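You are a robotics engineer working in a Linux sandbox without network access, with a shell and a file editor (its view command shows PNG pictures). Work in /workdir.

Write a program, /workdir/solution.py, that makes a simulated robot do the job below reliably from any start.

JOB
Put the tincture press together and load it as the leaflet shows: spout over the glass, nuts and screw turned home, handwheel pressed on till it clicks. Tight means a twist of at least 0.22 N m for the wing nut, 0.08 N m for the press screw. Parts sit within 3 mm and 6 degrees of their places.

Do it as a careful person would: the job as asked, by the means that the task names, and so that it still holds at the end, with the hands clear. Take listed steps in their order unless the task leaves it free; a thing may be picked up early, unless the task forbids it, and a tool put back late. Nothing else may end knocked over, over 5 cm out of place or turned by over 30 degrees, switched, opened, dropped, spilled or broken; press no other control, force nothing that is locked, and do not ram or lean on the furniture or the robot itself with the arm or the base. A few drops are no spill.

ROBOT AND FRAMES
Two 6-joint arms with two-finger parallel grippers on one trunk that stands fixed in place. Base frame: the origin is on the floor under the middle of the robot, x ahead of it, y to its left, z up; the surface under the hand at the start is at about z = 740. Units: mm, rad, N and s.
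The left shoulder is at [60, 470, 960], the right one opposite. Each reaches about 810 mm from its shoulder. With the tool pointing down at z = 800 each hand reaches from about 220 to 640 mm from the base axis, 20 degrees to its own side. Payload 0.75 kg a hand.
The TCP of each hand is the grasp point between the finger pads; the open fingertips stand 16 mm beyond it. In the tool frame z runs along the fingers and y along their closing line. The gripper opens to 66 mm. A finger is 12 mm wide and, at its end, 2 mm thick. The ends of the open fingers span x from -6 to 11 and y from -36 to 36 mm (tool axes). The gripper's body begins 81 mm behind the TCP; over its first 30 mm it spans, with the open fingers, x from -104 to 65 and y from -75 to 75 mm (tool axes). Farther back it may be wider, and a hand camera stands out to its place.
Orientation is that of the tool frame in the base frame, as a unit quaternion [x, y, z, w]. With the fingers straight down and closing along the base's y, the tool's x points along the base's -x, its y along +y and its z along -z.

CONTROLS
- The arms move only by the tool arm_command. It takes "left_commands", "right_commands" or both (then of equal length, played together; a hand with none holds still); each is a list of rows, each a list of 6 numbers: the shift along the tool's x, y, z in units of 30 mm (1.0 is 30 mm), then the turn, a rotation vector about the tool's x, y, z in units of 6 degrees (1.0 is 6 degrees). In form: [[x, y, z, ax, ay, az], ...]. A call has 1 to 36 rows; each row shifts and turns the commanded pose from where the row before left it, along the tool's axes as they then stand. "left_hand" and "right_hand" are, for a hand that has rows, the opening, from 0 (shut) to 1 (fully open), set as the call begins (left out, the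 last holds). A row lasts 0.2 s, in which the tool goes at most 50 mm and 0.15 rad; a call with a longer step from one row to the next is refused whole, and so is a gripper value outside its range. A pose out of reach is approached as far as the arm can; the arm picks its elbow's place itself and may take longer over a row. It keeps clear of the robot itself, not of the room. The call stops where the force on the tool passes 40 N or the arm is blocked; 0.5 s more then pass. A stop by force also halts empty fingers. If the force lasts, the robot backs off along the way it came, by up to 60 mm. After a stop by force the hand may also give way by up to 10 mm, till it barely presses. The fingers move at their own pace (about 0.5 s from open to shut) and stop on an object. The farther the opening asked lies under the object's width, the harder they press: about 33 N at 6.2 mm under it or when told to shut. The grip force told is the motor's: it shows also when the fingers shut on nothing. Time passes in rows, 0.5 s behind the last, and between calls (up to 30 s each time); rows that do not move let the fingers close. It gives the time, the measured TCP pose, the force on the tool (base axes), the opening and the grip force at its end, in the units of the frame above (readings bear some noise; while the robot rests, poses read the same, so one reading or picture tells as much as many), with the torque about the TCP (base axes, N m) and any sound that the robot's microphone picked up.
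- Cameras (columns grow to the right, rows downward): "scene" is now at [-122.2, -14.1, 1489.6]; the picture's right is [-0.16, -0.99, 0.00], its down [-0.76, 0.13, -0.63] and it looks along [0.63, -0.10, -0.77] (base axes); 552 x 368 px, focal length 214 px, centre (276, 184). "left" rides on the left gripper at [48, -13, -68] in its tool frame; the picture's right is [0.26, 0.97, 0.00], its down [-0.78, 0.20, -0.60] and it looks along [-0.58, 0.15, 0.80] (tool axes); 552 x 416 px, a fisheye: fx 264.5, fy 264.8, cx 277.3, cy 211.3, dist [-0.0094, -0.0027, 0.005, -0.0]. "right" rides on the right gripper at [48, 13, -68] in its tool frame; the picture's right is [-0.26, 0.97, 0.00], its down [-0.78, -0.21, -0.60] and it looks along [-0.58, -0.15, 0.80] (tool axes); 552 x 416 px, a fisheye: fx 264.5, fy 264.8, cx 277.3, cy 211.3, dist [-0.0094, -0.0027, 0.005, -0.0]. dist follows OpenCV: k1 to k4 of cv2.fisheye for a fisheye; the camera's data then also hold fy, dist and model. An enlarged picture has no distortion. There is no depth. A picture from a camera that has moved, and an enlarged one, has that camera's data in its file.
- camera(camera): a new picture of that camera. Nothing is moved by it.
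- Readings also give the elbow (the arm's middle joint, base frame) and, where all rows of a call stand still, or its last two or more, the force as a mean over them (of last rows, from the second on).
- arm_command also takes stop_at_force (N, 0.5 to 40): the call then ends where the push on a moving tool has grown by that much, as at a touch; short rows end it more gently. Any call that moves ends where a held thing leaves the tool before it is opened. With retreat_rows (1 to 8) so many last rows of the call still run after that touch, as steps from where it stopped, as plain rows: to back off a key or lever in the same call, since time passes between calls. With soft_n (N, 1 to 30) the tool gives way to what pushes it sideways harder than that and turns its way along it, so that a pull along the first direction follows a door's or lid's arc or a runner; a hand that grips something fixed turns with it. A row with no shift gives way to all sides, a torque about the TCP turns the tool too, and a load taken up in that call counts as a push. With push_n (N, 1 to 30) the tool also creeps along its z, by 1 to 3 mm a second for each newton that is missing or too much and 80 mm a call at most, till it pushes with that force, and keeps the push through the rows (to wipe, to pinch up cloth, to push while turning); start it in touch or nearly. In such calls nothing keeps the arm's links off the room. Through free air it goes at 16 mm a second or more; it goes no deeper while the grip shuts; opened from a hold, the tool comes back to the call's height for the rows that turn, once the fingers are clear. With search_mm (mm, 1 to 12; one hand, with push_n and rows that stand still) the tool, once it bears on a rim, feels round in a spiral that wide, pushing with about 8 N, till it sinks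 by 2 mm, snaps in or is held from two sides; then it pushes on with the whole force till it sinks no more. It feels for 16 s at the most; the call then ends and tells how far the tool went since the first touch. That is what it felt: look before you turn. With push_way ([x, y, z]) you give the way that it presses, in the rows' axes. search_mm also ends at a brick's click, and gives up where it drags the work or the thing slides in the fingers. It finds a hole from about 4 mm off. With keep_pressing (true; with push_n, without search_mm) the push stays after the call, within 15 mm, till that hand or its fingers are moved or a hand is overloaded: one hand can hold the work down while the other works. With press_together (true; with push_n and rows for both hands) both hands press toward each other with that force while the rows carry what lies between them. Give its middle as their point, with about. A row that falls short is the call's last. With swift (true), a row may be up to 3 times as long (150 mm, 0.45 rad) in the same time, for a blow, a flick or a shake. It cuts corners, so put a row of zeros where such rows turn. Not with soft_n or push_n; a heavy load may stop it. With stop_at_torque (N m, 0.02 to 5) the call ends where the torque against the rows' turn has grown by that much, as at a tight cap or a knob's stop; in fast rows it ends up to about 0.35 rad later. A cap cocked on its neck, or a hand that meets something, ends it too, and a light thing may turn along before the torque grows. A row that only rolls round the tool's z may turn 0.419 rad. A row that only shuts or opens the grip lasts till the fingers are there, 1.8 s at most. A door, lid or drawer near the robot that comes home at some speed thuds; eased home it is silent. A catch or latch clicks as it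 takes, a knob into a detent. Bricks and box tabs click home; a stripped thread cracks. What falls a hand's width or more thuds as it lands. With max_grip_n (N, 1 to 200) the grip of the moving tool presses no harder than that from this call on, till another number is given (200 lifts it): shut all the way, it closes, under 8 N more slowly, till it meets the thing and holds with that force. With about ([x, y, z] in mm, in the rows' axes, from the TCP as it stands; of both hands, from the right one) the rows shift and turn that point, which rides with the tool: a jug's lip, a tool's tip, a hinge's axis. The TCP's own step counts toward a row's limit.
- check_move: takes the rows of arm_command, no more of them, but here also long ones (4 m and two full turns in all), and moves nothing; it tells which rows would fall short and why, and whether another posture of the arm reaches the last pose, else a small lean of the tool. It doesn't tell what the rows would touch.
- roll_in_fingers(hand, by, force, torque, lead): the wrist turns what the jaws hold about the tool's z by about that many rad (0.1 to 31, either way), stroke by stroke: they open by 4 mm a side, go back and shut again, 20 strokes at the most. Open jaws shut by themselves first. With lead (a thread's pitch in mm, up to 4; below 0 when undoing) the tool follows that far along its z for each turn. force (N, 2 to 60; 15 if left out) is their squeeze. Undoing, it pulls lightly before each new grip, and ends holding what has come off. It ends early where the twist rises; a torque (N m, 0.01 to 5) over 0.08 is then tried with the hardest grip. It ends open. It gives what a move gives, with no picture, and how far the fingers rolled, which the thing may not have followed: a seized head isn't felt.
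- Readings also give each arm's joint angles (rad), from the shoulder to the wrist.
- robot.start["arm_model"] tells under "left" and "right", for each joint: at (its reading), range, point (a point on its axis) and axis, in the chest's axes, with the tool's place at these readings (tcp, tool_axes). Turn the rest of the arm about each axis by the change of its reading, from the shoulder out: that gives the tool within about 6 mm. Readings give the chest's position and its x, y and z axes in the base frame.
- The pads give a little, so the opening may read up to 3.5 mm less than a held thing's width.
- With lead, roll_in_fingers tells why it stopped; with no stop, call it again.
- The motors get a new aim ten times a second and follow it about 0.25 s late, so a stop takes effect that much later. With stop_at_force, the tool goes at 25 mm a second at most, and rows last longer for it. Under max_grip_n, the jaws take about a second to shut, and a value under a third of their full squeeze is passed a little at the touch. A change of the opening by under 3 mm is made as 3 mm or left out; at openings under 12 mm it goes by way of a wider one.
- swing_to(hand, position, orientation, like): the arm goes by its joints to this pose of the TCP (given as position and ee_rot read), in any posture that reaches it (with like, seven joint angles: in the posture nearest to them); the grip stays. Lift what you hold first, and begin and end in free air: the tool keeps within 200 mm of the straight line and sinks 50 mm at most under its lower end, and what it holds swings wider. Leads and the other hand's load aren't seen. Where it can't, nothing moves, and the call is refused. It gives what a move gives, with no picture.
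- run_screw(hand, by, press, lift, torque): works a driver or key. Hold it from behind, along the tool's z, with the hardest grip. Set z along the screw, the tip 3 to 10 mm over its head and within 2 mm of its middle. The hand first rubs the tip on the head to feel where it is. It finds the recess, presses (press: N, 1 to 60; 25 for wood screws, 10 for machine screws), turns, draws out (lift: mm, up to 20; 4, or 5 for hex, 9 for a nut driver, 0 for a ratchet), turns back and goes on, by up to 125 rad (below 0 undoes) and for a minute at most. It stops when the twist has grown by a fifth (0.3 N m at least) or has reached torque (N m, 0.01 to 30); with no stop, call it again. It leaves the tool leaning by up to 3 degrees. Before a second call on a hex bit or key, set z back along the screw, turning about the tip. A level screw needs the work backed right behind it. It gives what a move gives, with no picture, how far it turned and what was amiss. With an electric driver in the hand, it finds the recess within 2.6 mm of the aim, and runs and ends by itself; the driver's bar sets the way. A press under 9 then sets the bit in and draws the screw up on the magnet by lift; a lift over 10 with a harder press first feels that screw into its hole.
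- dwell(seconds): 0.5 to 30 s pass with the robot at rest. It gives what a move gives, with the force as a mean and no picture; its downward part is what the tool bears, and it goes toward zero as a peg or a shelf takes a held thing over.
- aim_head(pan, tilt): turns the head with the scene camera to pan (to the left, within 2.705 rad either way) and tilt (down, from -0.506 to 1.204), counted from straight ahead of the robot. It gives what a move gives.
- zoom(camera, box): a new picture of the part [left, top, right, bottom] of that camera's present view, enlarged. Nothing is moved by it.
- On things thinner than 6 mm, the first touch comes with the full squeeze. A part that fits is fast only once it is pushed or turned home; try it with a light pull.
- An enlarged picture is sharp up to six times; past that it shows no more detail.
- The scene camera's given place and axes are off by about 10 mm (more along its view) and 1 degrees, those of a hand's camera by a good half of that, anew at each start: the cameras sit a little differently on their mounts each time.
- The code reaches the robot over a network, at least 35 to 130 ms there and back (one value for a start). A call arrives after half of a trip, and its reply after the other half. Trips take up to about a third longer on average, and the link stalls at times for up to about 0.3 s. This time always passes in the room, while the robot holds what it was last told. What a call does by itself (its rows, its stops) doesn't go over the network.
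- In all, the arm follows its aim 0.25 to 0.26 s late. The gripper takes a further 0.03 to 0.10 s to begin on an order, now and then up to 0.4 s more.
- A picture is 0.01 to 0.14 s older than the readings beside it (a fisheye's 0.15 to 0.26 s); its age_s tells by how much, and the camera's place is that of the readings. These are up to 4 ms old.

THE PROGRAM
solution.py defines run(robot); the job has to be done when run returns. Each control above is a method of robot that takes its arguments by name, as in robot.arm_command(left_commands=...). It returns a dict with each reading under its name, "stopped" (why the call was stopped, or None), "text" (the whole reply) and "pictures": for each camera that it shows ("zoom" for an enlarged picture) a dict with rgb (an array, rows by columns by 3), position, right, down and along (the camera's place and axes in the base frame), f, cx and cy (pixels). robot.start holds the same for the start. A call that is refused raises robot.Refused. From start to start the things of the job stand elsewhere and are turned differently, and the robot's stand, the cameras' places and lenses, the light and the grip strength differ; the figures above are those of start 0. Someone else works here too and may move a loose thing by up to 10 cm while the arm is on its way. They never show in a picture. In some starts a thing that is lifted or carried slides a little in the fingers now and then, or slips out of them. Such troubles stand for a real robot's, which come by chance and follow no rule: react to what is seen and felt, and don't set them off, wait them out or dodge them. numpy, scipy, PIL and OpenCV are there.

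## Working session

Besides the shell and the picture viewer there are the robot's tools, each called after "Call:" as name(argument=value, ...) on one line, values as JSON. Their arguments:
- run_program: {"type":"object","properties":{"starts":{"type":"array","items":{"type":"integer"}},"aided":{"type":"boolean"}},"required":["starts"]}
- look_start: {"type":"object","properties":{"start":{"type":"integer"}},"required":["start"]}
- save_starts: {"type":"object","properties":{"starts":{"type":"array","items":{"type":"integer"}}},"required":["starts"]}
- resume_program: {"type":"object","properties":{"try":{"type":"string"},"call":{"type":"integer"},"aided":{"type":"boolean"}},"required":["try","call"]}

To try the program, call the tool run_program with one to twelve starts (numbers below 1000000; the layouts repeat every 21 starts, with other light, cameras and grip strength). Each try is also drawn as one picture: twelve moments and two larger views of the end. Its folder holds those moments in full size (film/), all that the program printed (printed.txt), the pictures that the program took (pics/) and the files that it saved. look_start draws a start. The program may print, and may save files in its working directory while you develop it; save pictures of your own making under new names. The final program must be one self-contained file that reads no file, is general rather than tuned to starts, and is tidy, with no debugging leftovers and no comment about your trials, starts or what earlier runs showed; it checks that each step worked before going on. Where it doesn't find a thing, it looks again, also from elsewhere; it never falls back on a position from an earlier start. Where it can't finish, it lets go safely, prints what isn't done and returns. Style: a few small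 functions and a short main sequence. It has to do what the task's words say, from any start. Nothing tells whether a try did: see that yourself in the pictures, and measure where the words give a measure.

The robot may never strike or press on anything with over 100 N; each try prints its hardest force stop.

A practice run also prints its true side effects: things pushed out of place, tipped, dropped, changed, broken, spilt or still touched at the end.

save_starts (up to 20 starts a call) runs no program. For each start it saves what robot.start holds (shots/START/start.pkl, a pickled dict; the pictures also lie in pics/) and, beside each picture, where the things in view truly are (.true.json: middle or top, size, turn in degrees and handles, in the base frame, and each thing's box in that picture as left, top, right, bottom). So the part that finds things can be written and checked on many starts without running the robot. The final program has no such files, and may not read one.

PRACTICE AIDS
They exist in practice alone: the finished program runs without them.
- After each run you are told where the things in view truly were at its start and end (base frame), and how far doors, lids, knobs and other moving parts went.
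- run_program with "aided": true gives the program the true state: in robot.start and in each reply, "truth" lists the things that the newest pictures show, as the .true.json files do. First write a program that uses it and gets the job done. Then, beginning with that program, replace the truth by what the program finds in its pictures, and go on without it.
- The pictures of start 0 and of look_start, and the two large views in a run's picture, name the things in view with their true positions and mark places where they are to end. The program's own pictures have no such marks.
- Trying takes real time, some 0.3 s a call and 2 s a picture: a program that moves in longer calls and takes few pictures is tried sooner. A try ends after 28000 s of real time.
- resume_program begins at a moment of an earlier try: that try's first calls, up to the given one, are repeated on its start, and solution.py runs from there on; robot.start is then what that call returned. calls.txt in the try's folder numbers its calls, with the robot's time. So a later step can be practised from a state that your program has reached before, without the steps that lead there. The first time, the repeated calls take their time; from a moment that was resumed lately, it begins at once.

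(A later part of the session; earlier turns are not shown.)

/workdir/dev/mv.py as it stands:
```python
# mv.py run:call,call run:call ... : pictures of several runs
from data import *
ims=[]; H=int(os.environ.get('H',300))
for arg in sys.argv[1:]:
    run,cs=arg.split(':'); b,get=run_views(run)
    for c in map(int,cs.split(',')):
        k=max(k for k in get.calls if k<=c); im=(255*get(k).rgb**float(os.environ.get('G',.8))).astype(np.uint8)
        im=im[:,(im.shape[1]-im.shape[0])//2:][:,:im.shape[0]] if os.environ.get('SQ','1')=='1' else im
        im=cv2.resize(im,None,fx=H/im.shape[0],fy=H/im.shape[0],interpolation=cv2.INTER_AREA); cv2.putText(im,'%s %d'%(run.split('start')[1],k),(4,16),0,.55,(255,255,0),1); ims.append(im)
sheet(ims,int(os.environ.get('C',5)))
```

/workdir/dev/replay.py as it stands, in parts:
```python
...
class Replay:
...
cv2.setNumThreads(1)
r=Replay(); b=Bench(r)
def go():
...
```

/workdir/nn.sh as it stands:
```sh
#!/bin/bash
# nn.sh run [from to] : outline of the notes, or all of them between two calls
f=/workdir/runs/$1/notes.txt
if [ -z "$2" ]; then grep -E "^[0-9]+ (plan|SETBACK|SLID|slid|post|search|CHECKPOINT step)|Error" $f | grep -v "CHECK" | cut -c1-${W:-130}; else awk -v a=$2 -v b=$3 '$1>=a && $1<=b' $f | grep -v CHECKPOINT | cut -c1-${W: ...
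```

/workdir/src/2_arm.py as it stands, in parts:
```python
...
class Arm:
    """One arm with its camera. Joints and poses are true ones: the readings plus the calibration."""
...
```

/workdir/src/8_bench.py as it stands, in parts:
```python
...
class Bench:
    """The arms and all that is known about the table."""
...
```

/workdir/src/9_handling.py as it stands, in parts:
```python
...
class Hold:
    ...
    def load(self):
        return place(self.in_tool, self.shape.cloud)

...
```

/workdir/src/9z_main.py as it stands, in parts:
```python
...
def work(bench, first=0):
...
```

```bash
cd /workdir && echo 13; W=130 ./nn.sh 033_start13 470 556; echo 3; W=130 ./nn.sh 033_start3 255 300
```

```text
13
470 measure base right 0.84 [ 0.2 -0.2 -0.  -0.2  0.  -0. ] 
471 measure pan right 0.90 [ 1.4  1.8  2.4 -0.4  0.1 -1.4] 
471 SITS pan [0.8 0.  0.3 1.1] -0.0
471 SITS disc [484.3  61.1   0.3   0. ] -61.1
471 plan disc left [322.6 273.3]  [324.   4. 740.] cost 2+0+41 tilt 0.00
475 measure disc left 0.88 [-2.6 -0.   0.8  0.  -0.2  0. ] 
478 measure disc left 0.93 [ 0.   0.1 -0.1  0.1 -0.  -0. ] 
479 at [-0.1 -0.5  0.6  0.1 -0.3 -0.1]
482 hand disc 0.84 0.84 gap 56.2 [-1.3 -0.3 -0.9 -0.   0.2 -0.2]
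484 hand disc 0.84 0.84 gap 56.2 [-1.3 -0.3 -1.1 -0.   0.  -0.4]
486 depth -2.5 [0.2 0.5 1.5] [-1.8  4.3  7.1]
490 measure disc left 0.87 [ 0.5  0.6  1.  -0.1 -0.2 -0. ] 
490 plan disc right [323.5   4.7] goal [ 401.8 -204.4  801.6] cost 0+16+0 tilt 0.00
494 measure disc right 0.90 [ 3.4 -0.1  1.8  0.3 -0.1 -0. ] 
499 measure disc right 0.91 [ 0.4 -0.4 -0.   0.1 -0.  -0. ] 
500 at [-4.9  0.4 -4.6 -0.  -1.1 -0. ]
500 SETBACK the fingers did not get round the disc [None, None]
505 SITS disc [227.1  58.8   0.3   0. ] -58.8
505 plan disc right [322.4   8.4] goal [ 401.8 -204.4  801.6] cost 0+16+0 tilt 0.01
507 measure disc right 0.90 [-0.1  0.5  0.2  0.1 -0.  -0. ] 
512 measure disc right 0.89 [-0.2 -0.5 -0.3  0.   0.  -0. ] 
513 at [-1.9  1.2 -2.4 -0.2 -0.5 -0.1]
516 hand disc 0.90 0.90 gap 56.7 [ 1.3 -0.9  1.7  0.2  0.6 -0. ]
518 hand disc 0.56 0.56 gap 55.9 [ 1.5 -1.1  2.5 -0.3 -0.4  0.3]
519 measure base right 0.88 [-0.5  0.9 -0.7  0.1  0.3  0.1] 
519 off [-5.3  0.1 18.9 -0.2 -0.5 -0.4]
522 hand disc 0.83 0.83 gap 55.9 [ 2.  -1.   4.4 -0.3 -1.8  0.8]
523 measure base right 0.80 [-0.3  0.2 -0.   0.1 -0.  -0. ] 
523 off [-0.2  0.6 -0.7 -1.2 -0.5 -0.7]
525 hand disc 0.54 0.77 gap 55.9 [ 2.2 -1.1  5.4 -1.  -3.5  1.8]
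526 measure base right 0.79 [ 0.  -0.3  0.3 -0.   0.   0. ] 
526 off [-0.7  0.1 -0.4 -1.1 -1.3 -1. ]
529 hand disc 0.71 0.71 gap 55.9 [ 2.3 -1.4  4.7 -1.3 -2.7  2. ]
530 measure base right 0.82 [ 0.   0.1 -0.1  0.  -0.  -0. ] 
530 off [-0.3 -0.7  1.1  0.7  0.1 -0.1]
531 depth 3 [0.  0.2 3.9] [0.  1.7 2. ]
532 depth -2.5 [ 0.6 -0.3  0.1] [0.2 2.1 8.7]
536 measure base right 0.87 [0.3 0.4 0.2 0.1 0.  0. ] 
537 measure disc right 0.77 [ 2.3 -0.4 -4.  -0.3 -0.2 -0. ] 
537 SITS disc [1.7 3.9 0.6 0. ] -3.9
537 SETBACK the disc did not go into its place [None, None]
542 SITS disc [1.7 3.9 0.6 0. ] -3.9
542 SETBACK no hand can take the disc there [None, None]
547 SITS disc [1.7 3.9 0.6 0. ] -3.9
547 SETBACK no hand can take the disc there [None, None]
552 SITS disc [1.7 3.9 0.6 0. ] -3.9
552 SETBACK no hand can take the disc there [None, None]
554 SITS disc [1.7 3.9 0.6 0. ] -3.9
554 SETBACK no hand can take the disc there [None, None]
3
259 hand disc 0.70 0.91 gap 56.4 [ 0.9 -0.4  0.6 -0.9 -1.4  1.7]
260 measure base left 0.77 [ 0.   0.1  0.  -0.   0.   0. ] 
260 off [-0.   0.2 -1.1 -0.3 -0.5 -1.5]
261 depth 3 [ 0.  -0.6  6. ] [ 0.9 -0.9  1.6]
262 search [-1.6  0.7 -1.9] [11.5 -7.9 10.6] , tilt: [0.178, 0.827]
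263 depth -2.5 [-0.6 -0.1 -1.9] [ 1.2  4.2 11.2]
267 measure base left 0.76 [-0.2 -0.2  1.2 -0.2 -0.  -0. ] 
268 measure disc left 0.64 [ 0.9 -0.1 -1.1  0.1  0.  -0. ] 
268 SITS disc [1.4 3.  0.2 0. ] -3.0
268 SETBACK the disc did not go into its place [None, None]
273 SITS disc [1.4 3.  0.2 0. ] -3.0
273 plan disc left [307.3  63.8] goal [308.7  63.8 800.9] cost 16+16+0 tilt 0.00
275 measure disc left 0.82 [ 1.  -1.   0.5  0.3  0.4  0. ] 
280 measure disc left 0.84 [-0.3  0.1  0.5  0.2  0.   0. ] 
281 at [-2.4 -4.6 -8.   1.1 -0.4  0. ]
281 SETBACK the fingers did not get round the disc [None, None]
286 SITS disc [1.3 2.  0.5 0. ] -2.0
286 SITS sleeve [380.1  61.2   0.2   0. ] -61.2
286 plan sleeve left [300.7 443.7] goal [308.7  63.8 800.9] cost 1+1+0 tilt 0.00
289 measure sleeve left 0.91 [-0.5  0.1 -0.6  0.2 -0.1 -0. ] 
294 measure sleeve left 0.87 [-0.1 -0.1 -0.   0.  -0.1  0. ] 
295 at [-6.3  2.1 -0.2 -0.5 -1.8  1.4]
298 hand sleeve 0.94 0.94 gap 3.1 [ 0.1 -0.2 -0.8  0.1  1.4  0.5]
300 hand sleeve 0.78 0.78 gap 3.1 [ 0.2 -0.4 -0.6 -0.6  0.6  0.3]
```

```bash
cd /workdir && cat > dev/t44.py <<'E'
from data import *
import re
for run in sorted(glob.glob('/workdir/runs/%s_*'%sys.argv[1])):
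    N=open(run+'/notes.txt').read().splitlines(); log=pickle.load(open(run+'/log.pkl','rb')); what=''; E=[]
    for l in N:
        w=l.split()
        if len(w)>2 and w[1]=='measure': what=' '.join(w[2:4])
        if len(w)>2 and w[1]=='at':
            e=np.array(l.split('[')[1].strip(' ]').split(),float); E.append(e); c=int(w[0]); h='left' if 'left_commands' in log[c][1] else 'right'
            if norm(e[:3])>3.5 and 'reach' not in log[c][2]['text']: print(run.split('/')[-1],c,what,e,np.round(log[c][2][h+'_joint angles'],2)[[0,1,3,4,5,6]],log[c][2][h+'_force'],len(log[c][1][h+'_commands']))
    print('   rms',np.sqrt(np.median(np.square(E),0))*1.48,len(E))
E
cd dev; python3 t44.py 033
```

```text
033_start0 238 pan left [ 2.2 -2.7 -2.   0.1 -0.1  0.1] [0.52 0.71 1.58 0.53 0.7  1.8 ] [-5.5, 3.4, 2.7] 5
033_start0 826 handwheel right [ 21.5 -28.5  -7.6   3.4   0.5  -3.9] [ 0.6   0.21  2.49 -0.18  0.61 -0.45] [0.9, 0.7, 5.5] 5
   rms [1.18 1.41 1.33 0.3  0.23 0.3 ] 26
   rms [1.04 0.59 0.89 0.15 0.15 0.15] 15
033_start13 265 wing nut [-2.4 -2.7  2.1  0.5 -0.1  0.3] [ 1.22  1.03  0.91 -0.22  1.09 -2.01] [-1.7, 6.3, 2.2] 5
033_start13 500 disc right [-4.9  0.4 -4.6 -0.  -1.1 -0. ] [ 1.09  0.94  1.05 -0.07  1.1   0.11] [-1.2, -3.4, 2.6] 5
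   rms [1.11 1.04 1.34 0.15 0.15 0.3 ] 20
033_start2 217 base right [ 2.4 -0.9 -2.7  0.3  0.3  0.3] [ 0.98  1.01  0.74 -0.49  0.68 -2.44] [2.2, 1.6, 3.2] 7
033_start2 519 disc left [-4.2 -0.5 -0.7 -0.1 -0.3  0.1] [ 0.43  0.39  2.2   0.04  0.6  -0.25] [-3.5, 1.5, 2.5] 5
   rms [0.89 1.18 0.74 0.3  0.15 0.3 ] 31
033_start20 337 pan left [-2.6 -0.1 -3.  -0.2 -0.1 -0.1] [ 0.38  0.86  1.22  0.16  0.94 -0.81] [-8.1, 3.1, 2.6] 5
033_start20 522 crossbar right [ 3.7  0.6 -1.3 -0.1  0.6 -0.6] [0.45 1.04 0.92 0.34 0.89 2.22] [-10.6, -5.3, 2.3] 6
   rms [1.04 0.89 1.18 0.15 0.15 0.3 ] 29
033_start3 281 disc left [-2.4 -4.6 -8.   1.1 -0.4  0. ] [1.01 0.61 1.48 0.02 1.05 1.29] [0.0, -0.3, 8.4] 5
033_start3 295 sleeve left [-6.3  2.1 -0.2 -0.5 -1.8  1.4] [ 0.14  0.14  2.4  -0.04  0.6   1.22] [1.1, 0.1, 2.6] 5
   rms [1.13 1.18 0.89 0.3  0.3  0.15] 14
033_start4 87 disc left [-5.1  2.8 -2.4 -0.4 -0.4  0. ] [ 1.09  0.52  1.92 -0.03  0.69 -0.51] [0.3, 1.2, 1.7] 5
033_start4 253 pan left [ 1.4  0.  -3.4  0.3  0.3 -0.2] [ 0.23  0.75  1.43 -0.02  0.95  2.5 ] [0.6, 0.2, 2.7] 5
033_start4 287 pan left [ 3.2 -1.5 -2.8  0.   0.3  0.2] [ 0.21  0.72  1.5  -0.02  0.91  2.83] [-6.1, 1.5, 2.2] 5
   rms [1.8  1.22 1.26 0.23 0.3  0.23] 14
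   rms [0.96 1.33 0.44 0.23 0.15 0.23] 20
033_start6 192 wing nut [ 2.6 -1.6 -5.8 -0.1  0.2 -0.4] [ 1.01  0.34  2.27 -0.04  0.53 -2.66] [-0.2, -0.6, 2.2] 5
   rms [ 1.93  0.76 12.07  0.23  0.3   0.38] 6
033_start8 226 glass right [ 3.6  1.1 -3.2 -0.5  0.6 -0.2] [0.97 0.94 1.   0.09 1.02 2.82] [-4.1, -6.0, 2.8] 6
033_start8 341 sleeve left [ 3.5  3.1 -2.9 -0.3 -0.1 -0.7] [ 1.15  0.6   1.88 -0.72  1.25 -0.49] [-3.2, 5.3, 10.9] 6
033_start8 378 sleeve left [ 3.1 -4.9 -2.3  0.5  0.4  0. ] [0.35 0.53 2.04 1.09 0.89 0.82] [-6.7, 2.5, 9.2] 6
033_start8 418 sleeve right [ 3.7 -1.4 -1.6  0.1  0.3 -0. ] [ 1.23  1.12  0.77 -0.53  0.55 -2.3 ] [-2.5, -9.5, 5.2] 6
033_start8 525 crossbar right [-3.9  1.5 -5.3  0.1 -0.8 -0.2] [0.99 0.93 1.07 0.04 1.12 0.26] [-3.4, -6.1, 2.8] 6
   rms [1.26 1.63 0.74 0.3  0.3  0.3 ] 28
```

```bash
cd /workdir && echo 8; W=130 ./nn.sh 033_start8 330 410; W=130 ./nn.sh 033_start8 515 620 | grep -v "turn\|more"
```

```text
8
333 measure base right 0.83 [0.2 0.1 0.  0.1 0.  0.1] 
334 measure disc right 0.92 [-0.3  1.5  0.4 -0.1 -0.1  0. ] 
334 SITS disc [1.6 0.5 0.  0. ] -0.5
334 SITS sleeve [401.2  61.5   0.3   0. ] -61.5
334 plan sleeve left [334.2 216.8] goal [ 392.6 -180.3  800.8] cost 10+23+0 tilt 0.80
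338 measure sleeve left 0.72 [ 0.9  1.2 -0.   0.  -0.7 -0. ] 
340 measure sleeve left 0.70 [-0.   0.   0.2  0.1 -0.  -0. ] 
341 at [ 3.5  3.1 -2.9 -0.3 -0.1 -0.7]
341 SETBACK the fingers did not get round the sleeve [None, None]
346 SITS sleeve [402.4  61.3   1.    0. ] -61.3
346 plan sleeve left [335.1 218. ] goal [ 392.6 -180.3  800.8] cost 10+23+0 tilt 0.79
349 measure sleeve left 0.71 [-1.8 -1.4  0.8  0.6  0.5 -0. ] 
352 measure sleeve left 0.26 [-3.5  3.  -5.7  0.4  0.2 -0. ] 
352 SETBACK the sleeve is not where it was [None, None]
359 measure sleeve left 0.88 [ 0.4 -0.3  0.1 -0.  -0.   0. ] 
359 measure sleeve left 0.88 [ 0. -0.  0. -0. -0.  0.] 
359 SITS sleeve [400.5  60.5   0.8   0. ] -60.5
359 plan sleeve left [333.7 216.3] goal [ 392.6 -180.3  800.8] cost 10+23+0 tilt 0.79
362 measure sleeve left 0.64 [-0.1 -0.3 -0.5 -0.2  0.5 -0. ] 
364 measure sleeve left 0.51 [-1.  -0.3 -0.5 -0.1  0.6 -0. ] 
364 SETBACK the sleeve is not where it was [None, None]
371 measure sleeve left 0.90 [-0.1  0.1  0.2 -0.  -0.   0. ] 
371 measure sleeve left 0.90 [ 0.1 -0.   0.  -0.  -0.   0. ] 
371 SITS sleeve [400.4  60.8   0.3   0. ] -60.8
371 plan sleeve left [333.6 216. ] goal [ 392.6 -180.3  800.8] cost 10+23+0 tilt 0.79
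374 measure sleeve left 0.66 [-0.2 -0.  -0.1 -0.1  0.4 -0. ] 
377 measure sleeve left 0.59 [-0.3 -0.4 -0.6 -0.2  0.  -0. ] 
378 at [ 3.1 -4.9 -2.3  0.5  0.4  0. ]
381 hand sleeve 0.26 0.65 gap 3.9 [-4.5  1.9 11.5 -6.2 17.  -3. ]
381 SETBACK the sleeve has slid in the hand [None, None]
383 hand sleeve 0.76 0.76 gap 3.9 [-4.6  2.2 12.5 -6.6 17.1 -3.1]
385 depth -2.5 [-0.1 -0.1 -1.7] [0.7 1.  3. ]
389 measure sleeve left 0.54 [ 6.6 -2.3  0.8  0.1  0.1 -0. ] 
396 measure sleeve left 1.00 [ 6.8 -2.4  0.5  0.  -0.1 -0. ] 
396 measure sleeve left 1.00 [ 0.  0.  0.  0. -0. -0.] 
396 SITS sleeve [395.7  61.2   0.4   0. ] -61.2
396 plan sleeve right [325.1 209.7] goal [ 392.6 -180.3  800.8] cost 17+12+0 tilt 0.80
400 measure sleeve right 0.50 [ 0.7 -0.2 -2.8  0.  -0.   0. ] 
400 SETBACK the sleeve is not where it was [None, None]
408 measure sleeve left 0.95 [-0.8  0.4 -0.8  0.  -0.   0. ] 
408 measure sleeve left 0.95 [ 0.  0. -0.  0. -0.  0.] 
408 SITS sleeve [396.6  62.    0.4   0. ] -62.0
408 plan sleeve right [324.9 210.5] goal [ 392.6 -180.3  800.8] cost 17+12+0 tilt 0.80
515 depth -2.5 [-0.   1.1  1.2] [-1.9 -4.   6.8]
519 measure crossbar right 0.93 [ 1.8  2.   0.1  0.2 -0.2  0.6] 
519 plan crossbar right [352.1 -12.3] goal [ 393.  -180.3  915.4] cost 0+0+0 tilt 0.00
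522 measure crossbar right 0.89 [-0.1 -0.6  0.4  0.7  0.3 -0.3] 
524 measure crossbar right 0.86 [ 0.1 -0.1 -0.5  0.   0.2 -0. ] 
525 at [-3.9  1.5 -5.3  0.1 -0.8 -0.2]
525 SETBACK the fingers did not get round the crossbar [None, None]
530 SITS crossbar [171.5 175.9   0.7   5.9] -175.9
530 plan crossbar right [352.7 -12.8] goal [ 393.  -180.3  915.4] cost 1+0+0 tilt 0.02
533 measure crossbar right 0.90 [ 0.1  0.  -0.2  0.4  0.   0. ] 
536 measure crossbar right 0.88 [-0.2  0.2  0.6 -0.2 -0.1 -0. ] 
537 at [-1.2 -1.3 -0.6  0.2 -0.1 -0. ]
540 hand crossbar 0.90 0.90 gap 29.5 [ 0.8  0.   0.8 -0.4 -0.   0.1]
542 hand crossbar 0.89 0.89 gap 29.5 [ 0.9  0.   0.8 -0.5 -0.  -0. ]
543 measure base right 0.94 [-1.5  0.2  0.2  0.   0.  -0. ] 
543 off [-0.  -4.2  9.7 -0.4  0.7 -0.2]
548 hand crossbar 0.89 0.89 gap 29.5 [ 0.9  0.   0.8 -0.7 -0.   0. ]
549 measure base right 0.96 [ 0.3  0.3 -0.4  0.1  0.  -0. ] 
549 off [ 0.6 -0.5  1.5  0.1 -0.2 -0.1]
550 depth 27 [ 1.3 -0.3 34. ] [ 1.8  1.1 11.7]
551 search [-0.1 -0.6 25.9] [-1.2 -1.3  0.7] , tilt: [0.024, 0.824]
552 depth -2.5 [-1.3  0.8 -0.6] [-1.2 -0.4 10.7]
556 measure base right 0.86 [-0.7 -0.1  0.1 -0.2 -0.1  0.1] 
557 measure crossbar right 0.86 [ 0.4 -1.   0.8  0.8  0.4 -0.2] 
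557 SITS crossbar [0.2 0.2 0.9 0.1] 0.2
557 SITS wing nut [313.3 183.   89.9   0. ] -183.0
557 plan wing nut left [340.7  77.2]  [374.   2. 740.] cost 10+9+30 tilt 0.85
561 measure wing nut left 0.58 [-1.1 -0.8  0.   0.1 -0.7 18.4] 
561 SETBACK the wing nut is not where it was [None, None]
568 measure wing nut left 0.62 [-1.3 -1.9 -0.6  0.4  0.9  1.2] [58.9 56.9 44.7 44.6 39.3]
568 measure wing nut left 0.54 [-0.1  0.9  0.1  0.1 -0.4 13.7] 
574 measure wing nut left 0.64 [ 0.2 -0.1 -0.1  0.2  1.6 -0.3] [63.3 54.9 44.4 41.4 36.2]
574 measure wing nut left 0.65 [-0.2  0.1 -0.   0.2 -0.   5. ] 
574 SITS wing nut [314.4 183.6  89.9   0. ] -183.6
574 plan wing nut left [340.3  78.2]  [352.   -6.  741.7] cost 10+10+32 tilt 0.85
577 measure wing nut left 0.58 [ 0.4 -0.1  0.2 -0.  -0.2 18.3] 
577 SETBACK the wing nut is not where it was [None, None]
585 measure wing nut right 0.88 [ 0.6  2.4  0.3  0.8  0.3 18.8] [70.1 58.9 32.6 30.2 26.8]
585 measure wing nut right 0.85 [ 0.   0.4  0.   0.1  0.1 19.2] 
585 SITS wing nut [313.7 180.9  89.9   0. ] -180.9
585 plan wing nut left [340.3  77.5]  [288.  -2. 740.] cost 10+9+26 tilt 0.85
589 measure wing nut left 0.61 [-0.4 -2.5  0.1  0.1 -0.5 18.5] 
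589 SETBACK the wing nut is not where it was [None, None]
597 measure wing nut right 0.80 [-0.4 -1.7  0.2  0.6 -0.1 17.6] [64.4 57.9 33.1 32.  27.8]
597 measure wing nut right 0.85 [ 0.   0.7 -0.  -0.2  0.1 18.3] 
597 SITS wing nut [313.9 182.   89.9   0. ] -182.0
597 plan wing nut left [340.   77.7]  [304. -24. 740.] cost 10+9+26 tilt 0.85
601 measure wing nut left 0.58 [ 0.7 -1.6  0.3  0.1 -0.6 18.7] 
601 SETBACK the wing nut is not where it was [None, None]
608 measure wing nut left 0.59 [-0.7 -2.1 -0.7  1.4  1.3 -7. ] [58.  53.9 45.2 41.8 37.6]
614 measure wing nut left 0.60 [-0.4 -2.2 -0.9  0.6  3.8 -3.2] [58.6 55.1 43.5 42.9 39.3]
616 measure wing nut left 0.33 [  -2.9   -3.1   19.5   -0.7 -157.2  -87.1] [30.3 28.6 28.  27.5 26.9]
```

```bash
cd /workdir && cat > dev/t45.py <<'E'
src=open('/workdir/dev/replay.py').read().split('r=Replay()')[0]; exec(src)
REC=[]; old=Arm.send
def send(self,rows,opening=None,**o):
    pre=(self.plan.copy(),self.aim.copy(),self.way.copy(),self.sag.copy(),self.read.copy()); f=sys._getframe(1); who=[]
    while f and len(who)<4: who.append(f.f_code.co_name); f=f.f_back
    ok=old(self,rows,opening,**o); REC.append((r.i,self.name,who,*pre,self.read.copy(),ok,b.hold and b.hold.shape.name)); return ok
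Arm.send=send
r=Replay(); b=Bench(r)
try: work(b)
except Exception as e: print(repr(e))
pickle.dump(REC,open('/tmp/rec_%s.pkl'%sys.argv[1],'wb')); print(r.i,len(log))
E
cd dev; (for s in 13 3; do timeout 280 python3 t45.py 033_start$s; done) & (cd /workdir/dev; for s in 8; do timeout 560 python3 t45.py 033_start$s; done); wait
```

```text
Setback('no hand can take the disc there')
556 557
969 970
Setback('the wing nut is not where it was')
634 635
```

```bash
cd /workdir/dev && cat > t46.py <<'E'
from data import *
np.set_printoptions(precision=0,suppress=True)
for run,cs in (('033_start13',(500,513)),('033_start8',(226,525,537)),('033_start3',(295,))):
    R=pickle.load(open('/tmp/rec_%s.pkl'%run,'rb'))
    for c in cs:
        print(run,c)
        for i,h,who,plan,aim,way,sag,pre,read,ok,hold in R:
            if c-6<=i<=c: print('  ',i,who[1][:6],'moved',1000*(read-pre),'read-plan',1000*(read-plan),'read-aim',1000*(read-aim),way,'sag',1000*sag)
E
python3 t46.py | sed 's/\. / /g; s/\.\]/]/g; s/   */ /g'
```

```text
033_start13 500
 495 settle moved [-19 66 -27 14 -35 -7] read-plan [-7 -2 15 7 -4 -2] read-aim [-5 -6 15 -5 9 -0] [ 1 1 1 1 -1 -1] sag [ 7 -7 -3 -9 10 -3]
 496 settle moved [ 7 2 -3 -5 5 0] read-plan [ 0 0 12 2 1 -2] read-aim [-4 -5 24 -5 11 -2] [ 1 1 1 1 -1 -1] sag [ 2 -9 9 -3 6 -4]
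 497 settle moved [-2 -5 -9 -3 -8 7] read-plan [-2 -5 3 -1 -7 5] read-aim [ -6 -10 21 -7 3 4] [ 1 1 1 1 -1 -1] sag [ 2 -8 15 -2 6 -5]
 498 settle moved [ 0 7 -10 0 14 -5] read-plan [-2 2 -7 -1 7 0] read-aim [-6 -4 12 -7 15 1] [ 1 1 1 1 -1 -1] sag [ 1 -10 16 -2 4 -3]
 500 approa moved [ 2 22 -7 0 -35 0] read-plan [ 0 -4 -9 -2 -6 1] read-aim [ -4 -10 28 -8 3 2] [ 1 1 -1 1 -1 -1] sag [ 1 -10 16 -2 4 -3]
033_start13 513
 508 settle moved [ 2 39 14 -5 -63 0] read-plan [ 3 8 -2 0 4 -3] read-aim [-0 11 17 -2 15 -4] [ 1 1 1 1 -1 -1] sag [ 2 0 16 2 7 -6]
 509 settle moved [-2 -7 -3 -3 -3 9] read-plan [ 1 1 -5 -3 1 6] read-aim [ 0 11 12 -5 15 2] [ 1 1 1 1 -1 -1] sag [ 5 7 14 2 10 -8]
 510 settle moved [ 0 -4 16 1 -9 -7] read-plan [ 1 -3 11 -2 -8 -1] read-aim [ 1 7 25 -5 6 -1] [ 1 1 1 1 -1 -1] sag [ 5 7 11 1 10 -5]
 511 settle moved [-1 4 -6 4 4 4] read-plan [ 0 1 5 2 -4 3] read-aim [ 0 11 22 -2 8 2] [ 1 1 1 1 -1 -1] sag [ 6 6 15 0 8 -5]
 513 approa moved [ 0 22 -7 0 -26 -6] read-plan [ 1 -4 -1 2 -5 -2] read-aim [12 5 35 -2 7 -3] [-1 1 -1 1 -1 -1] sag [ 6 6 15 0 8 -5]
033_start8 226
 220 swing moved [ 998 1290 -905 71 -577 2746] read-plan [ 13 18 -12 11 7 0] read-aim [-0 14 -0 0 4 2] [ 1 1 1 1 -1 -1] sag [-8 -7 9 -6 -6 -2]
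 222 settle moved [-12 28 1 -14 -13 3] read-plan [-1 7 4 1 0 0] read-aim [-6 14 8 -3 2 3] [ 1 1 1 1 -1 -1] sag [ 0 4 1 -0 -2 -2]
 223 settle moved [ 0 -11 -5 -1 -1 4] read-plan [-1 -4 -1 -0 -1 4] read-aim [-7 9 6 -4 1 7] [ 1 1 1 1 -1 -1] sag [-1 9 5 0 -2 -1]
 224 settle moved [ 2 0 7 -2 -6 -2] read-plan [ 1 -4 6 -2 -7 2] read-aim [-5 7 13 -6 -5 7] [ 1 1 1 1 -1 -1] sag [-1 8 4 0 -2 1]
 226 approa moved [ -2 51 -16 7 -34 -9] read-plan [ 1 -3 -7 -4 -3 1] read-aim [ 6 8 18 -8 -2 6] [-1 1 -1 1 -1 -1] sag [-1 8 4 0 -2 1]
033_start8 525
 520 approa moved [ 0 -2 0 0 -2 0] read-plan [ 3 -2 -6 -2 4 6] read-aim [-6 46 24 -0 -8 10] [ 1 -1 -1 1 1 -1] sag [-4 20 9 5 -7 -0]
 521 swing moved [ -134 159 -293 452 272 -1180] read-plan [ 3 0 -0 -3 4 2] read-aim [ 5 23 11 -2 1 6] [-1 1 1 1 -1 -1] sag [-4 20 9 5 -7 -0]
 523 settle moved [ -7 31 9 14 -42 -7] read-plan [ 2 -1 2 -3 -1 2] read-aim [-6 23 13 -4 -2 7] [ 1 1 1 1 -1 -1] sag [-2 20 9 4 -5 1]
 525 approa moved [ 0 44 -14 1 -40 -3] read-plan [ 3 -4 -12 -4 3 1] read-aim [-5 19 18 -4 2 6] [ 1 1 -1 1 -1 -1] sag [-2 20 9 4 -5 1]
033_start8 537
 531 approa moved [ 0 -2 -2 -2 -2 0] read-plan [ 2 18 -9 3 -0 -5] read-aim [-0 68 20 6 -9 -4] [ 0 -1 -1 0 1 0] sag [-2 20 9 4 -5 1]
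 532 swing moved [ 0 7 33 7 -27 0] read-plan [ 5 16 5 6 -12 -5] read-aim [ 8 39 16 5 -13 -4] [-1 1 1 1 -1 0] sag [-2 20 9 4 -5 1]
 534 settle moved [ -5 19 12 5 -35 -5] read-plan [ 2 3 6 2 -5 -3] read-aim [ -2 36 21 5 -13 -1] [ 1 1 1 1 -1 -1] sag [ 1 30 11 7 -12 -2]
 535 settle moved [ -4 0 -10 -1 8 2] read-plan [-2 3 -4 1 3 -1] read-aim [-4 39 16 6 -9 -1] [ 1 1 1 1 -1 -1] sag [ 3 32 17 9 -16 -4]
 537 approa moved [ 2 40 5 -9 -50 3] read-plan [-1 2 -6 -4 3 -0] read-aim [-4 37 14 8 -9 -8] [ 1 1 1 -1 -1 1] sag [ 3 32 17 9 -16 -4]
033_start3 295
 290 settle moved [ 14 61 38 -6 -92 11] read-plan [ -3 -7 -8 -78 16 33] read-aim [-10 -4 23 -82 40 47] [ 1 1 1 -1 -1 1] sag [-1 1 29 -8 20 18]
 291 settle moved [ 3 2 11 20 -16 -17] read-plan [ 0 -5 3 -58 -0 16] read-aim [ -9 -8 28 -82 36 50] [ 1 1 1 -1 -1 1] sag [ -3 -5 22 -28 33 38]
 292 settle moved [ 0 0 0 8 2 -4] read-plan [ 0 -5 3 -50 2 12] read-aim [ -9 -10 29 -86 38 54] [ 1 1 1 -1 -1 1] sag [ -3 -8 23 -41 33 46]
 293 settle moved [ 0 7 -2 11 -6 -5] read-plan [ 0 2 1 -39 -4 7] read-aim [ -9 -5 28 -83 33 53] [ 1 1 1 -1 -1 1] sag [ -3 -10 24 -48 33 50]
 295 approa moved [ 0 80 21 -21 -103 19] read-plan [ -1 -1 1 -57 -3 23] read-aim [ -10 -8 29 -101 34 68] [ 1 1 1 -1 -1 1] sag [ -3 -10 24 -48 33 50]
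```

```bash
cd /workdir/dev && cat > t47.py <<'E'
from data import *
np.set_printoptions(precision=0,suppress=True)
R=pickle.load(open('/tmp/rec_033_start3.pkl','rb'))
for i,h,who,plan,aim,way,sag,pre,read,ok,hold in R:
    if 240<=i<=320 and h=='left': print(i,who[0][:5],who[1][:6],'q',100*read,'r-a',1000*(read-aim),'sag',1000*sag)
for run in ('033_start3','033_start8','033_start13'):
    R=pickle.load(open('/tmp/rec_%s.pkl'%run,'rb'))
    for hand in('left','right'):
        print(run,hand,[(i,int(1000*abs(sag).max())) for i,h,who,plan,aim,way,sag,pre,read,ok,hold in R if h==hand and who[1]=='swing'][::4])
log=pickle.load(open('/workdir/runs/033_start20/log.pkl','rb')); print(log[142][2]['stopped']); log=pickle.load(open('/workdir/runs/033_start3/log.pkl','rb')); print(log[262][2]['text'])
E
python3 t47.py | sed 's/\. / /g; s/\.\]/]/g; s/   */ /g'; grep -l swing_to *.py
```

```text
240 fly swing q [ 93 108 67 28 198 42] r-a [ -0 1 88 1 -21 1] sag [ -6 5 21 -18 12 16]
243 fly settle q [ 92 107 72 26 193 41] r-a [ -4 0 79 2 -12 2] sag [ 1 1 36 -9 -3 4]
244 fly settle q [ 92 108 70 25 194 42] r-a [ -3 5 79 -1 -16 1] sag [ 1 -2 56 -3 -14 -1]
245 fly settle q [ 92 108 70 26 193 42] r-a [ -5 2 89 3 -26 2] sag [ 2 0 66 -4 -17 -2]
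246 fly settle q [ 92 108 69 26 194 42] r-a [ -5 4 90 4 -25 3] sag [ 1 -0 72 -3 -20 -2]
249 fly settle q [ 92 108 69 25 194 42] r-a [ -6 9 87 3 -23 2] sag [ 1 -0 72 -3 -20 -2]
250 fly settle q [ 92 107 68 25 195 42] r-a [ -4 5 88 3 -17 0] sag [ -0 5 82 -2 -25 -2]
251 fly settle q [ 92 106 68 25 194 42] r-a [ -5 0 83 2 -18 1] sag [ 1 3 83 -1 -23 -3]
252 fly settle q [ 92 107 68 25 194 42] r-a [ -5 3 81 1 -23 3] sag [ 1 1 82 -2 -23 -3]
255 fly settle q [ 92 110 64 26 198 43] r-a [ -2 -5 95 -3 -23 -3] sag [ 1 1 82 -2 -23 -3]
256 fly settle q [ 91 111 63 27 198 44] r-a [ -4 -1 101 -3 -25 -2] sag [ 3 -6 90 -6 -27 -6]
257 fly settle q [ 91 110 64 27 197 44] r-a [ -6 -6 107 -1 -35 -3] sag [ 2 -5 94 -7 -28 -6]
258 fly settle q [ 91 110 64 27 198 43] r-a [ -5 -5 108 -1 -34 -10] sag [ 1 -6 97 -6 -31 -6]
261 glide lower q [ 91 112 64 28 196 44] r-a [ 7 -12 105 -9 -29 -13] sag [ 1 -6 97 -6 -31 -6]
262 push lower q [ 90 107 74 31 187 49] r-a [ -4 -55 213 14 -120 29] sag [ 1 -6 97 -6 -31 -6]
263 glide lower q [ 91 111 68 29 193 45] r-a [ -7 -16 141 7 -51 5] sag [ 1 -6 97 -6 -31 -6]
264 glide releas q [ 90 109 70 30 191 45] r-a [ 5 12 124 -6 -47 -10] sag [ 1 -6 97 -6 -31 -6]
265 grip releas q [ 90 109 70 30 191 45] r-a [ 3 12 124 -4 -47 -10] sag [ 1 -6 97 -6 -31 -6]
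266 glide releas q [ 92 106 67 31 201 48] r-a [ 21 32 152 -1 -48 -4] sag [ 1 -6 97 -6 -31 -6]
269 glide releas q [ 92 106 67 31 201 48] r-a [ 1 10 109 -6 -31 -6] sag [ 1 -6 97 -6 -31 -6]
270 grip releas q [ 92 106 67 31 201 48] r-a [ 1 10 109 -6 -31 -6] sag [ 1 -6 97 -6 -31 -6]
271 glide releas q [ 92 100 58 34 212 52] r-a [ 1 7 126 -7 -38 -15] sag [ 1 -6 97 -6 -31 -6]
272 grip free_h q [ 92 100 58 34 212 52] r-a [ 1 7 126 -7 -38 -15] sag [ 1 -6 97 -6 -31 -6]
274 fly swing q [102 55 140 3 118 130] r-a [ 1 11 27 6 16 -1] sag [ 1 -6 97 -6 -31 -6]
276 fly settle q [102 60 143 4 110 129] r-a [ 2 13 26 6 12 7] sag [ 4 3 82 -2 -16 -1]
277 fly settle q [101 60 145 3 108 129] r-a [ 1 14 30 3 12 7] sag [ 7 9 62 7 3 2]
278 fly settle q [101 59 146 3 108 129] r-a [ 1 11 31 2 8 9] sag [ 7 10 50 7 6 2]
279 fly settle q [101 59 147 3 108 129] r-a [ 1 10 34 2 10 8] sag [ 7 9 43 7 5 3]
281 glide approa q [101 61 148 2 105 129] r-a [-0 2 34 9 11 -2] sag [ 7 9 43 7 5 3]
282 glide releas q [101 61 148 2 105 129] r-a [ 7 24 55 5 5 3] sag [ 7 9 43 7 5 3]
283 grip releas q [101 61 148 2 105 129] r-a [ 7 24 55 5 3 3] sag [ 7 9 43 7 5 3]
284 glide releas q [101 56 142 2 118 130] r-a [ 9 61 55 3 7 8] sag [ 7 9 43 7 5 3]
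285 grip free_h q [101 56 142 2 118 130] r-a [ 9 61 55 3 7 8] sag [ 7 9 43 7 5 3]
287 grip approa q [102 56 142 2 118 130] r-a [11 59 54 3 7 8] sag [ 7 9 43 7 5 3]
288 fly swing q [ 13 -0 233 -5 82 122] r-a [ -1 -2 23 -71 38 38] sag [ 7 9 43 7 5 3]
290 fly settle q [ 14 6 237 -6 72 123] r-a [-10 -4 23 -82 40 47] sag [-1 1 29 -8 20 18]
291 fly settle q [ 14 6 238 -4 71 121] r-a [ -9 -8 28 -82 36 50] sag [ -3 -5 22 -28 33 38]
292 fly settle q [ 14 6 238 -3 71 121] r-a [ -9 -10 29 -86 38 54] sag [ -3 -8 23 -41 33 46]
293 fly settle q [ 14 6 238 -2 70 120] r-a [ -9 -5 28 -83 33 53] sag [ -3 -10 24 -48 33 50]
295 glide approa q [ 14 14 240 -4 60 122] r-a [ -10 -8 29 -101 34 68] sag [ -3 -10 24 -48 33 50]
296 grip pick q [ 14 15 240 -4 60 122] r-a [ -10 -6 29 -101 34 68] sag [ -3 -10 24 -48 33 50]
297 glide pick q [ 15 2 235 -1 79 120] r-a [ -3 16 31 -80 40 54] sag [ -3 -10 24 -48 33 50]
299 fly swing q [108 46 156 10 114 -81] r-a [ 8 28 27 7 25 6] sag [ -3 -10 24 -48 33 50]
302 fly settle q [107 48 155 8 113 -80] r-a [11 26 29 3 18 7] sag [ 7 5 24 -33 26 35]
303 fly settle q [106 48 156 6 113 -78] r-a [ 4 37 36 0 8 8] sag [ 15 20 26 -13 16 15]
304 fly settle q [106 47 156 5 113 -77] r-a [ 7 34 41 4 6 8] sag [12 27 29 -4 10 10]
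305 fly settle q [106 47 155 5 115 -77] r-a [ 7 40 32 5 20 9] sag [12 28 32 -1 8 8]
308 fly settle q [105 46 158 7 112 -80] r-a [ 7 37 39 -0 12 11] sag [12 28 32 -1 8 8]
309 fly settle q [105 45 157 7 112 -80] r-a [ 8 36 39 2 18 9] sag [13 33 35 3 8 7]
310 fly settle q [105 45 158 7 112 -80] r-a [ 7 38 42 5 14 9] sag [13 33 35 4 11 6]
311 fly settle q [105 45 157 7 112 -80] r-a [ 7 37 41 5 13 9] sag [13 34 36 6 11 6]
314 glide lower q [104 46 159 7 108 -81] r-a [13 33 47 5 10 9] sag [13 34 36 6 11 6]
315 glide lower q [104 47 159 7 107 -81] r-a [13 32 41 5 13 10] sag [13 34 36 6 11 6]
316 glide releas q [104 47 159 8 107 -81] r-a [18 56 40 6 14 6] sag [13 34 36 6 11 6]
317 grip releas q [104 47 160 8 106 -81] r-a [18 56 42 6 3 6] sag [13 34 36 6 11 6]
318 glide releas q [104 42 151 6 121 -80] r-a [14 64 39 4 21 3] sag [13 34 36 6 11 6]
033_start3 left [(2, 0), (10, 3), (28, 4), (51, 6), (59, 5), (79, 11), (97, 8), (161, 19), (175, 10), (231, 19), (299, 49), (558, 28), (566, 31), (589, 45), (598, 45), (618, 58)]
033_start3 right [(1, 0), (17, 9), (40, 4), (64, 7), (74, 4), (107, 5), (170, 7), (355, 2), (402, 5), (550, 41), (569, 39), (577, 34)]
033_start8 left [(2, 0), (10, 6), (27, 7), (47, 8), (55, 14), (115, 10), (186, 23), (210, 11), (265, 17), (337, 11), (370, 52), (398, 53), (567, 38), (576, 50), (600, 66), (613, 76), (621, 98), (650, 80)]
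033_start8 right [(1, 0), (17, 7), (38, 6), (59, 5), (68, 6), (95, 4), (181, 6), (195, 9), (244, 7), (309, 6), (406, 9), (446, 13), (501, 19), (541, 32), (596, 25), (630, 29), (663, 26), (758, 36), (854, 45), (932, 51)]
033_start13 left [(2, 0), (10, 8), (29, 11), (52, 5), (61, 2), (217, 4), (270, 10), (320, 7), (370, 16), (427, 15), (483, 11)]
033_start13 right [(1, 0), (17, 4), (41, 9), (64, 5), (72, 7), (97, 9), (137, 12), (192, 9), (239, 17), (291, 13), (362, 28), (379, 13), (449, 26), (506, 16)]
stopped in row 1 (right hand): the held thing left the tool; the commanded pose is now the measured one
time: 698.9
left_position: [314.9, 58.7, 816.7]
left_ee_rot: [0.198, 0.93, 0.053, -0.304]
left_force: [11.5, -7.9, 10.6]
left_mean force: [1.21, 0.84, 8.1]
left_torque: [0.11, 0.01, -0.11]
left_finger_gap: 56.2
left_grasp_force: 30.3
left_joint angles: [0.897, 1.072, 0.0, 0.745, 0.307, 1.874, 0.487]
left_elbow: [241.9, 241.8, 1051.1]
right_position: [273.2, -467.3, 1080.6]
right_ee_rot: [0.008, 1.0, 0.026, -0.01]
right_force: [-0.1, -0.3, -0.8]
right_mean force: [-0.01, 0.05, -0.11]
right_torque: [0.01, 0.02, 0.03]
right_finger_gap: 57.7
right_grasp_force: 0.0
right_joint angles: [-0.035, -0.466, 0.0, 1.953, 0.052, 1.677, -0.014]
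right_elbow: [-20.8, -467.0, 1255.2]
left joints allow a turn about the tool's z of: [3.491, -2.443]
the left tool went since the first touch: [-1.7, 1.5, -1.4]
chest position: [-0.2, 0.1, 960.0]
chest axes: [[1.0, 0.0, 0.0], [0.0, 1.0, 0.0], [0.0, 0.0, 1.0]]
head pan, tilt: [0.178, 0.827]
lib0.py
m5.py
```

```bash
cd /workdir && echo 4; W=130 ./nn.sh 033_start4 215 312;  W=130 ./nn.sh 033_start4 415 440; echo 20; W=130 ./nn.sh 033_start20 298 320; W=130 ./nn.sh 033_start20 128 146;W=130 ./nn.sh 033_start20 652 692
```

```text
4
218 measure base left 0.83 [-0.1 -0.1  0.6  0.1 -0.1 -0.1] 
219 measure glass left 0.80 [ 0.3 -0.6  0.5 -0.2  0.1  0. ] 
219 SITS glass [0.5 0.3 0.3 0. ] 0.3
219 SITS pan [289.7  53.2   0.2  81.7] -53.2
219 plan pan left [508.  335.9] goal [377.4  77.3 796.4] cost 3+4+0 tilt 0.00
222 measure pan left 0.72 [ 0.2 -0.8 -1.8 -0.3  0.1  0.2] 
225 measure pan left 0.70 [ 0.   0.2 -0.1 -0.1  0.1 -0.9] 
226 at [ 1.  -2.  -0.8  0.5 -0.1  0.3]
229 hand pan 0.63 0.63 gap 3.0 [-0.2 -0.3  0.4  0.1  0.2 -1.4]
231 hand pan 0.42 0.42 gap 3.0 [ 4.7 -1.2  2.  -0.7 -3.   0.6]
231 SETBACK the pan is not in the hand as it should be [None, None]
233 hand pan 0.64 0.64 gap 3.0 [ 0.3 -0.1  1.3  0.2  0.5 -0.8]
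238 depth -2.5 [ 1.3 -0.6  1.2] [-2.2  1.2  5.1]
242 measure pan left 0.75 [ 2.   1.5  0.5 -0.2  0.1  0.7] 
247 SITS pan [285.2  55.1   0.3 101.5] -55.1
247 plan pan left [508.  330.7] goal [377.4  77.3 796.4] cost 1+4+0 tilt 0.00
250 measure pan left 0.78 [ 0.2  0.2 -0.2 -0.  -0.   0.1] 
252 measure pan left 0.58 [-0.1 -0.2 -0.1 -0.   0.1  0. ] 
253 at [ 1.4  0.  -3.4  0.3  0.3 -0.2]
256 hand pan 0.56 0.56 gap 3.0 [-0.   0.   3.3 -0.   0.1 -1.2]
258 hand pan 0.59 0.59 gap 3.0 [-0.7  0.   3.5  0.3  0.6 -1.9]
259 measure base left 0.63 [-0.  -0.8  1.6 -0.1 -0.1  0.5] 
259 off [ 5.7  3.3 11.4  0.4 -0.5 -0.3]
263 hand pan 0.56 0.56 gap 3.0 [-0.5  0.2  3.5  0.3  0.2 -1.8]
264 measure base left 0.54 [ 1.5  0.6 -1.5  0.  -0.1 -0.5] 
264 off [-1.4 -0.   1.3  0.2  0.3  0.5]
266 hand pan 0.43 0.43 gap 3.0 [ 4.6 -1.   4.6 -0.8 -3.6  0.5]
266 SETBACK the pan is not in the hand as it should be [None, None]
268 hand pan 0.70 0.70 gap 3.0 [ 0.5 -0.   3.7  0.2  0.3 -0.5]
272 depth -2.5 [ 1.5 -0.2  0.4] [2.  0.2 3.2]
276 measure pan left 0.71 [ 1.7  1.1  0.3 -0.1  0.1  0.4] 
281 SITS pan [286.3  55.1   0.1 122.6] -55.1
281 plan pan left [509.7 329.8] goal [376.2  76.8 796.6] cost 0+4+0 tilt 0.00
284 measure pan left 0.67 [-0.2 -0.2 -0.2 -0.1  0.   0. ] 
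286 measure pan left 0.64 [ 0.6  0.2  0.   0.1 -0.  -0.2] 
287 at [ 3.2 -1.5 -2.8  0.   0.3  0.2]
290 hand pan 0.68 0.68 gap 2.1 [-4.5  1.2  4.7 -0.6 -0.6 -9.1]
292 hand pan 0.67 0.67 gap 2.1 [-4.9  0.8  4.2  0.2 -2.4 -9.4]
293 measure base left 0.61 [-2.1 -0.2  2.   0.2  0.3  0. ] 
293 off [ 3.6  3.5  6.5  0.3  1.5 -0.1]
298 hand pan 0.65 0.65 gap 2.1 [-4.9  0.7  3.5  0.3 -2.9 -9.6]
299 measure base left 0.65 [-0.2 -0.1  0.1  0.1  0.2  0. ] 
299 off [0.5 1.4 0.3 0.4 0.4 0.2]
301 hand pan 0.62 0.62 gap 2.1 [-4.9  0.7  3.1  0.5 -3.1 -9.7]
302 measure base left 0.50 [ 0.3  0.4 -0.9  0.2  0.1 -0. ] 
302 off [-0.6  0.4  1.4  0.1  0.2  0.2]
303 depth -2.5 [ 0.1 -1.  -1.4] [ 0.4 -0.2  2.3]
307 measure base left 0.58 [-0.1 -0.3 -0.3  0.1 -0.   0.3] 
308 measure pan left 0.41 [ 2.8  1.9  4.2 -0.4  0.2 -3.4] 
308 SETBACK the pan is not where it was [None, None]
415 hand plate 0.84 0.84 gap 22.6 [-2.  -0.2  0.5 -0.9 -3.2 -0.3]
416 measure base right 0.77 [ 0.1  0.4  0.5 -0.1  0.1  0.1] 
416 off [ 0.6 -0.3 -2.6  0.5  0.5 -0.4]
418 hand plate 0.86 0.86 gap 22.6 [-2.1 -0.2  0.6 -1.  -3.2 -0. ]
419 measure base right 0.78 [-0.2 -0.  -0.1  0.  -0.  -0.1] 
419 off [-0.1  0.  -0.1 -0.3  0.1 -0.3]
420 depth 8 [-0.9 -1.2  5.8] [-3.  -5.1  0.3]
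421 depth -2.5 [ 0.5  0.6 -1.4] [ 0.8 -0.8  3.9]
425 measure base right 0.82 [-0.1 -0.2  0.5  0.   0.  -0.1] 
426 measure plate right 0.92 [ 0.4 -1.   0.5 -0.2  0.   0. ] 
426 SITS plate [1.5 0.8 0.2 0. ] -0.8
426 SITS crossbar [344.4 176.    0.4  13.1] -176.0
426 plan crossbar left [429.9 418.5] goal [376.1  77.9 916.2] cost 0+0+0 tilt 0.00
430 measure crossbar left 0.16 [-10.9  -7.4  -2.5  -0.1  -0.   -0.4] 
430 SETBACK the crossbar is not where it was [None, None]
437 measure crossbar left 0.26 [-8.8 22.5  0.7 -0.   0.  -0.5] 
20
299 hand pan 0.78 0.78 gap 3.1 [ 4.4 -0.3  0.9 -0.6  0.2 -7. ]
300 measure base left 0.74 [-0.2  0.5  0.1  0.1 -0.1 -0.3] 
300 off [-4.9  0.   9.5 -0.2  0.4  1.4]
305 hand pan 0.56 0.56 gap 3.1 [ 8.9 -0.5  1.5 -0.2 -4.  -8.6]
306 measure base left 0.81 [-0.2 -0.2 -0.2 -0.1 -0.  -0. ] 
306 off [-1.2 -0.  -0.  -1.  -4.   1.4]
310 hand pan 0.60 0.60 gap 3.1 [ 8.7 -0.4  2.1  0.2 -3.5 -8.5]
311 measure base left 0.84 [-0.2  0.2  0.4  0.  -0.  -0. ] 
311 off [ 0.4 -0.4 -1.8 -0.2  0.6 -0.1]
316 hand pan 0.84 0.84 gap 2.3 [  6.9  -0.8   2.2  -0.4  -1.2 -11.5]
316 SETBACK the pan has slid in the hand [None, None]
318 hand pan 0.82 0.82 gap 2.3 [  6.1  -0.5   2.   -0.4  -0.9 -10.5]
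129 depth -2.5 [-2.   1.4 -0.2] [-1.9 -2.6  9.7]
133 measure wing nut right 0.83 [-1.6 -0.  -3.7 -0.4  0.  17.5] [69.8 58.3 32.1 29.7 26.6]
133 plan wing nut right [ 364.9 -234.4] goal [ 250. -250.  740.] cost 10+9+0 tilt 0.85
135 measure wing nut right 0.73 [-0.5 -0.9  2.1  0.   0.5 17.6] 
137 measure wing nut right 0.78 [-0.  -0.3  0.1  0.   0.1 17.6] 
138 at [-1.5 -0.5 -0.5  0.2 -0.3  0.3]
141 hand wing nut 0.48 0.48 gap 36.4 [-2.2 -1.1  0.2 -2.8  5.7  3.3]
142 SETBACK the right arm was stopped: stopped in row 1 (right hand): the held thing left the tool; the commanded pose is now the 
653 measure wing nut right 0.87 [  8.9   2.    3.7   4.  -23.  -18.4] [58.  48.9 32.  30.6 29.9]
653 plan wing nut right [ 348.7 -284.2]  [ 420. -338.  740.] cost 11+11+31 tilt 0.70
656 measure wing nut right 0.86 [  2.4  -3.1  -0.7   0.1   0.1 -14.8] 
660 measure wing nut right 0.86 [ -0.    1.2  -0.    0.2  -0.  -15.8] 
661 at [ 0.4  1.7 -1.3  0.2  0.   0. ]
664 hand wing nut 0.80 0.80 gap 38.5 [ 1.1  1.1  0.2  9.2 -0.1  6.2]
665 SETBACK the right arm was stopped: stopped in row 19 (right hand): the held thing left the tool; the commanded pose is now the
672 measure wing nut right 0.23 [-42.8  -5.3  35.2 -79.1 -51.  -50.9] [7.7 7.  3.6 2.8 2.2]
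678 measure wing nut right 0.74 [  4.1  -0.1   1.   -3.3 -10.1  17.6] [73.3 30.3 29.3 28.2 28.1]
678 measure wing nut right 0.81 [ 0.1  1.1 -0.1  0.1 -0.1 18.5] 
678 SITS wing nut [299.5 181.7  90.1   0. ] -181.7
678 plan wing nut right [ 321.1 -392.1]  [ 340.  -352.   743.5] cost 20+20+43 tilt 0.30
681 measure wing nut right 0.87 [ 0.6 -0.9 -0.8 -0.4 -0.1 18.4] 
685 measure wing nut right 0.89 [ 0.2 -1.2 -0.6 -0.5 -0.  17.7] 
686 at [ 0.4  0.5  0.6 -0.   0.3  0.1]
688 SETBACK the wing nut is not in the hand as it should be [None, None]
```

```bash
cd /workdir/dev && rm -f ../pics/a.png; H=330 C=4 python3 mv.py 033_start4:229,231,266,308 033_start8:561,585,352 033_start20:305
```

```text
(no output)
```

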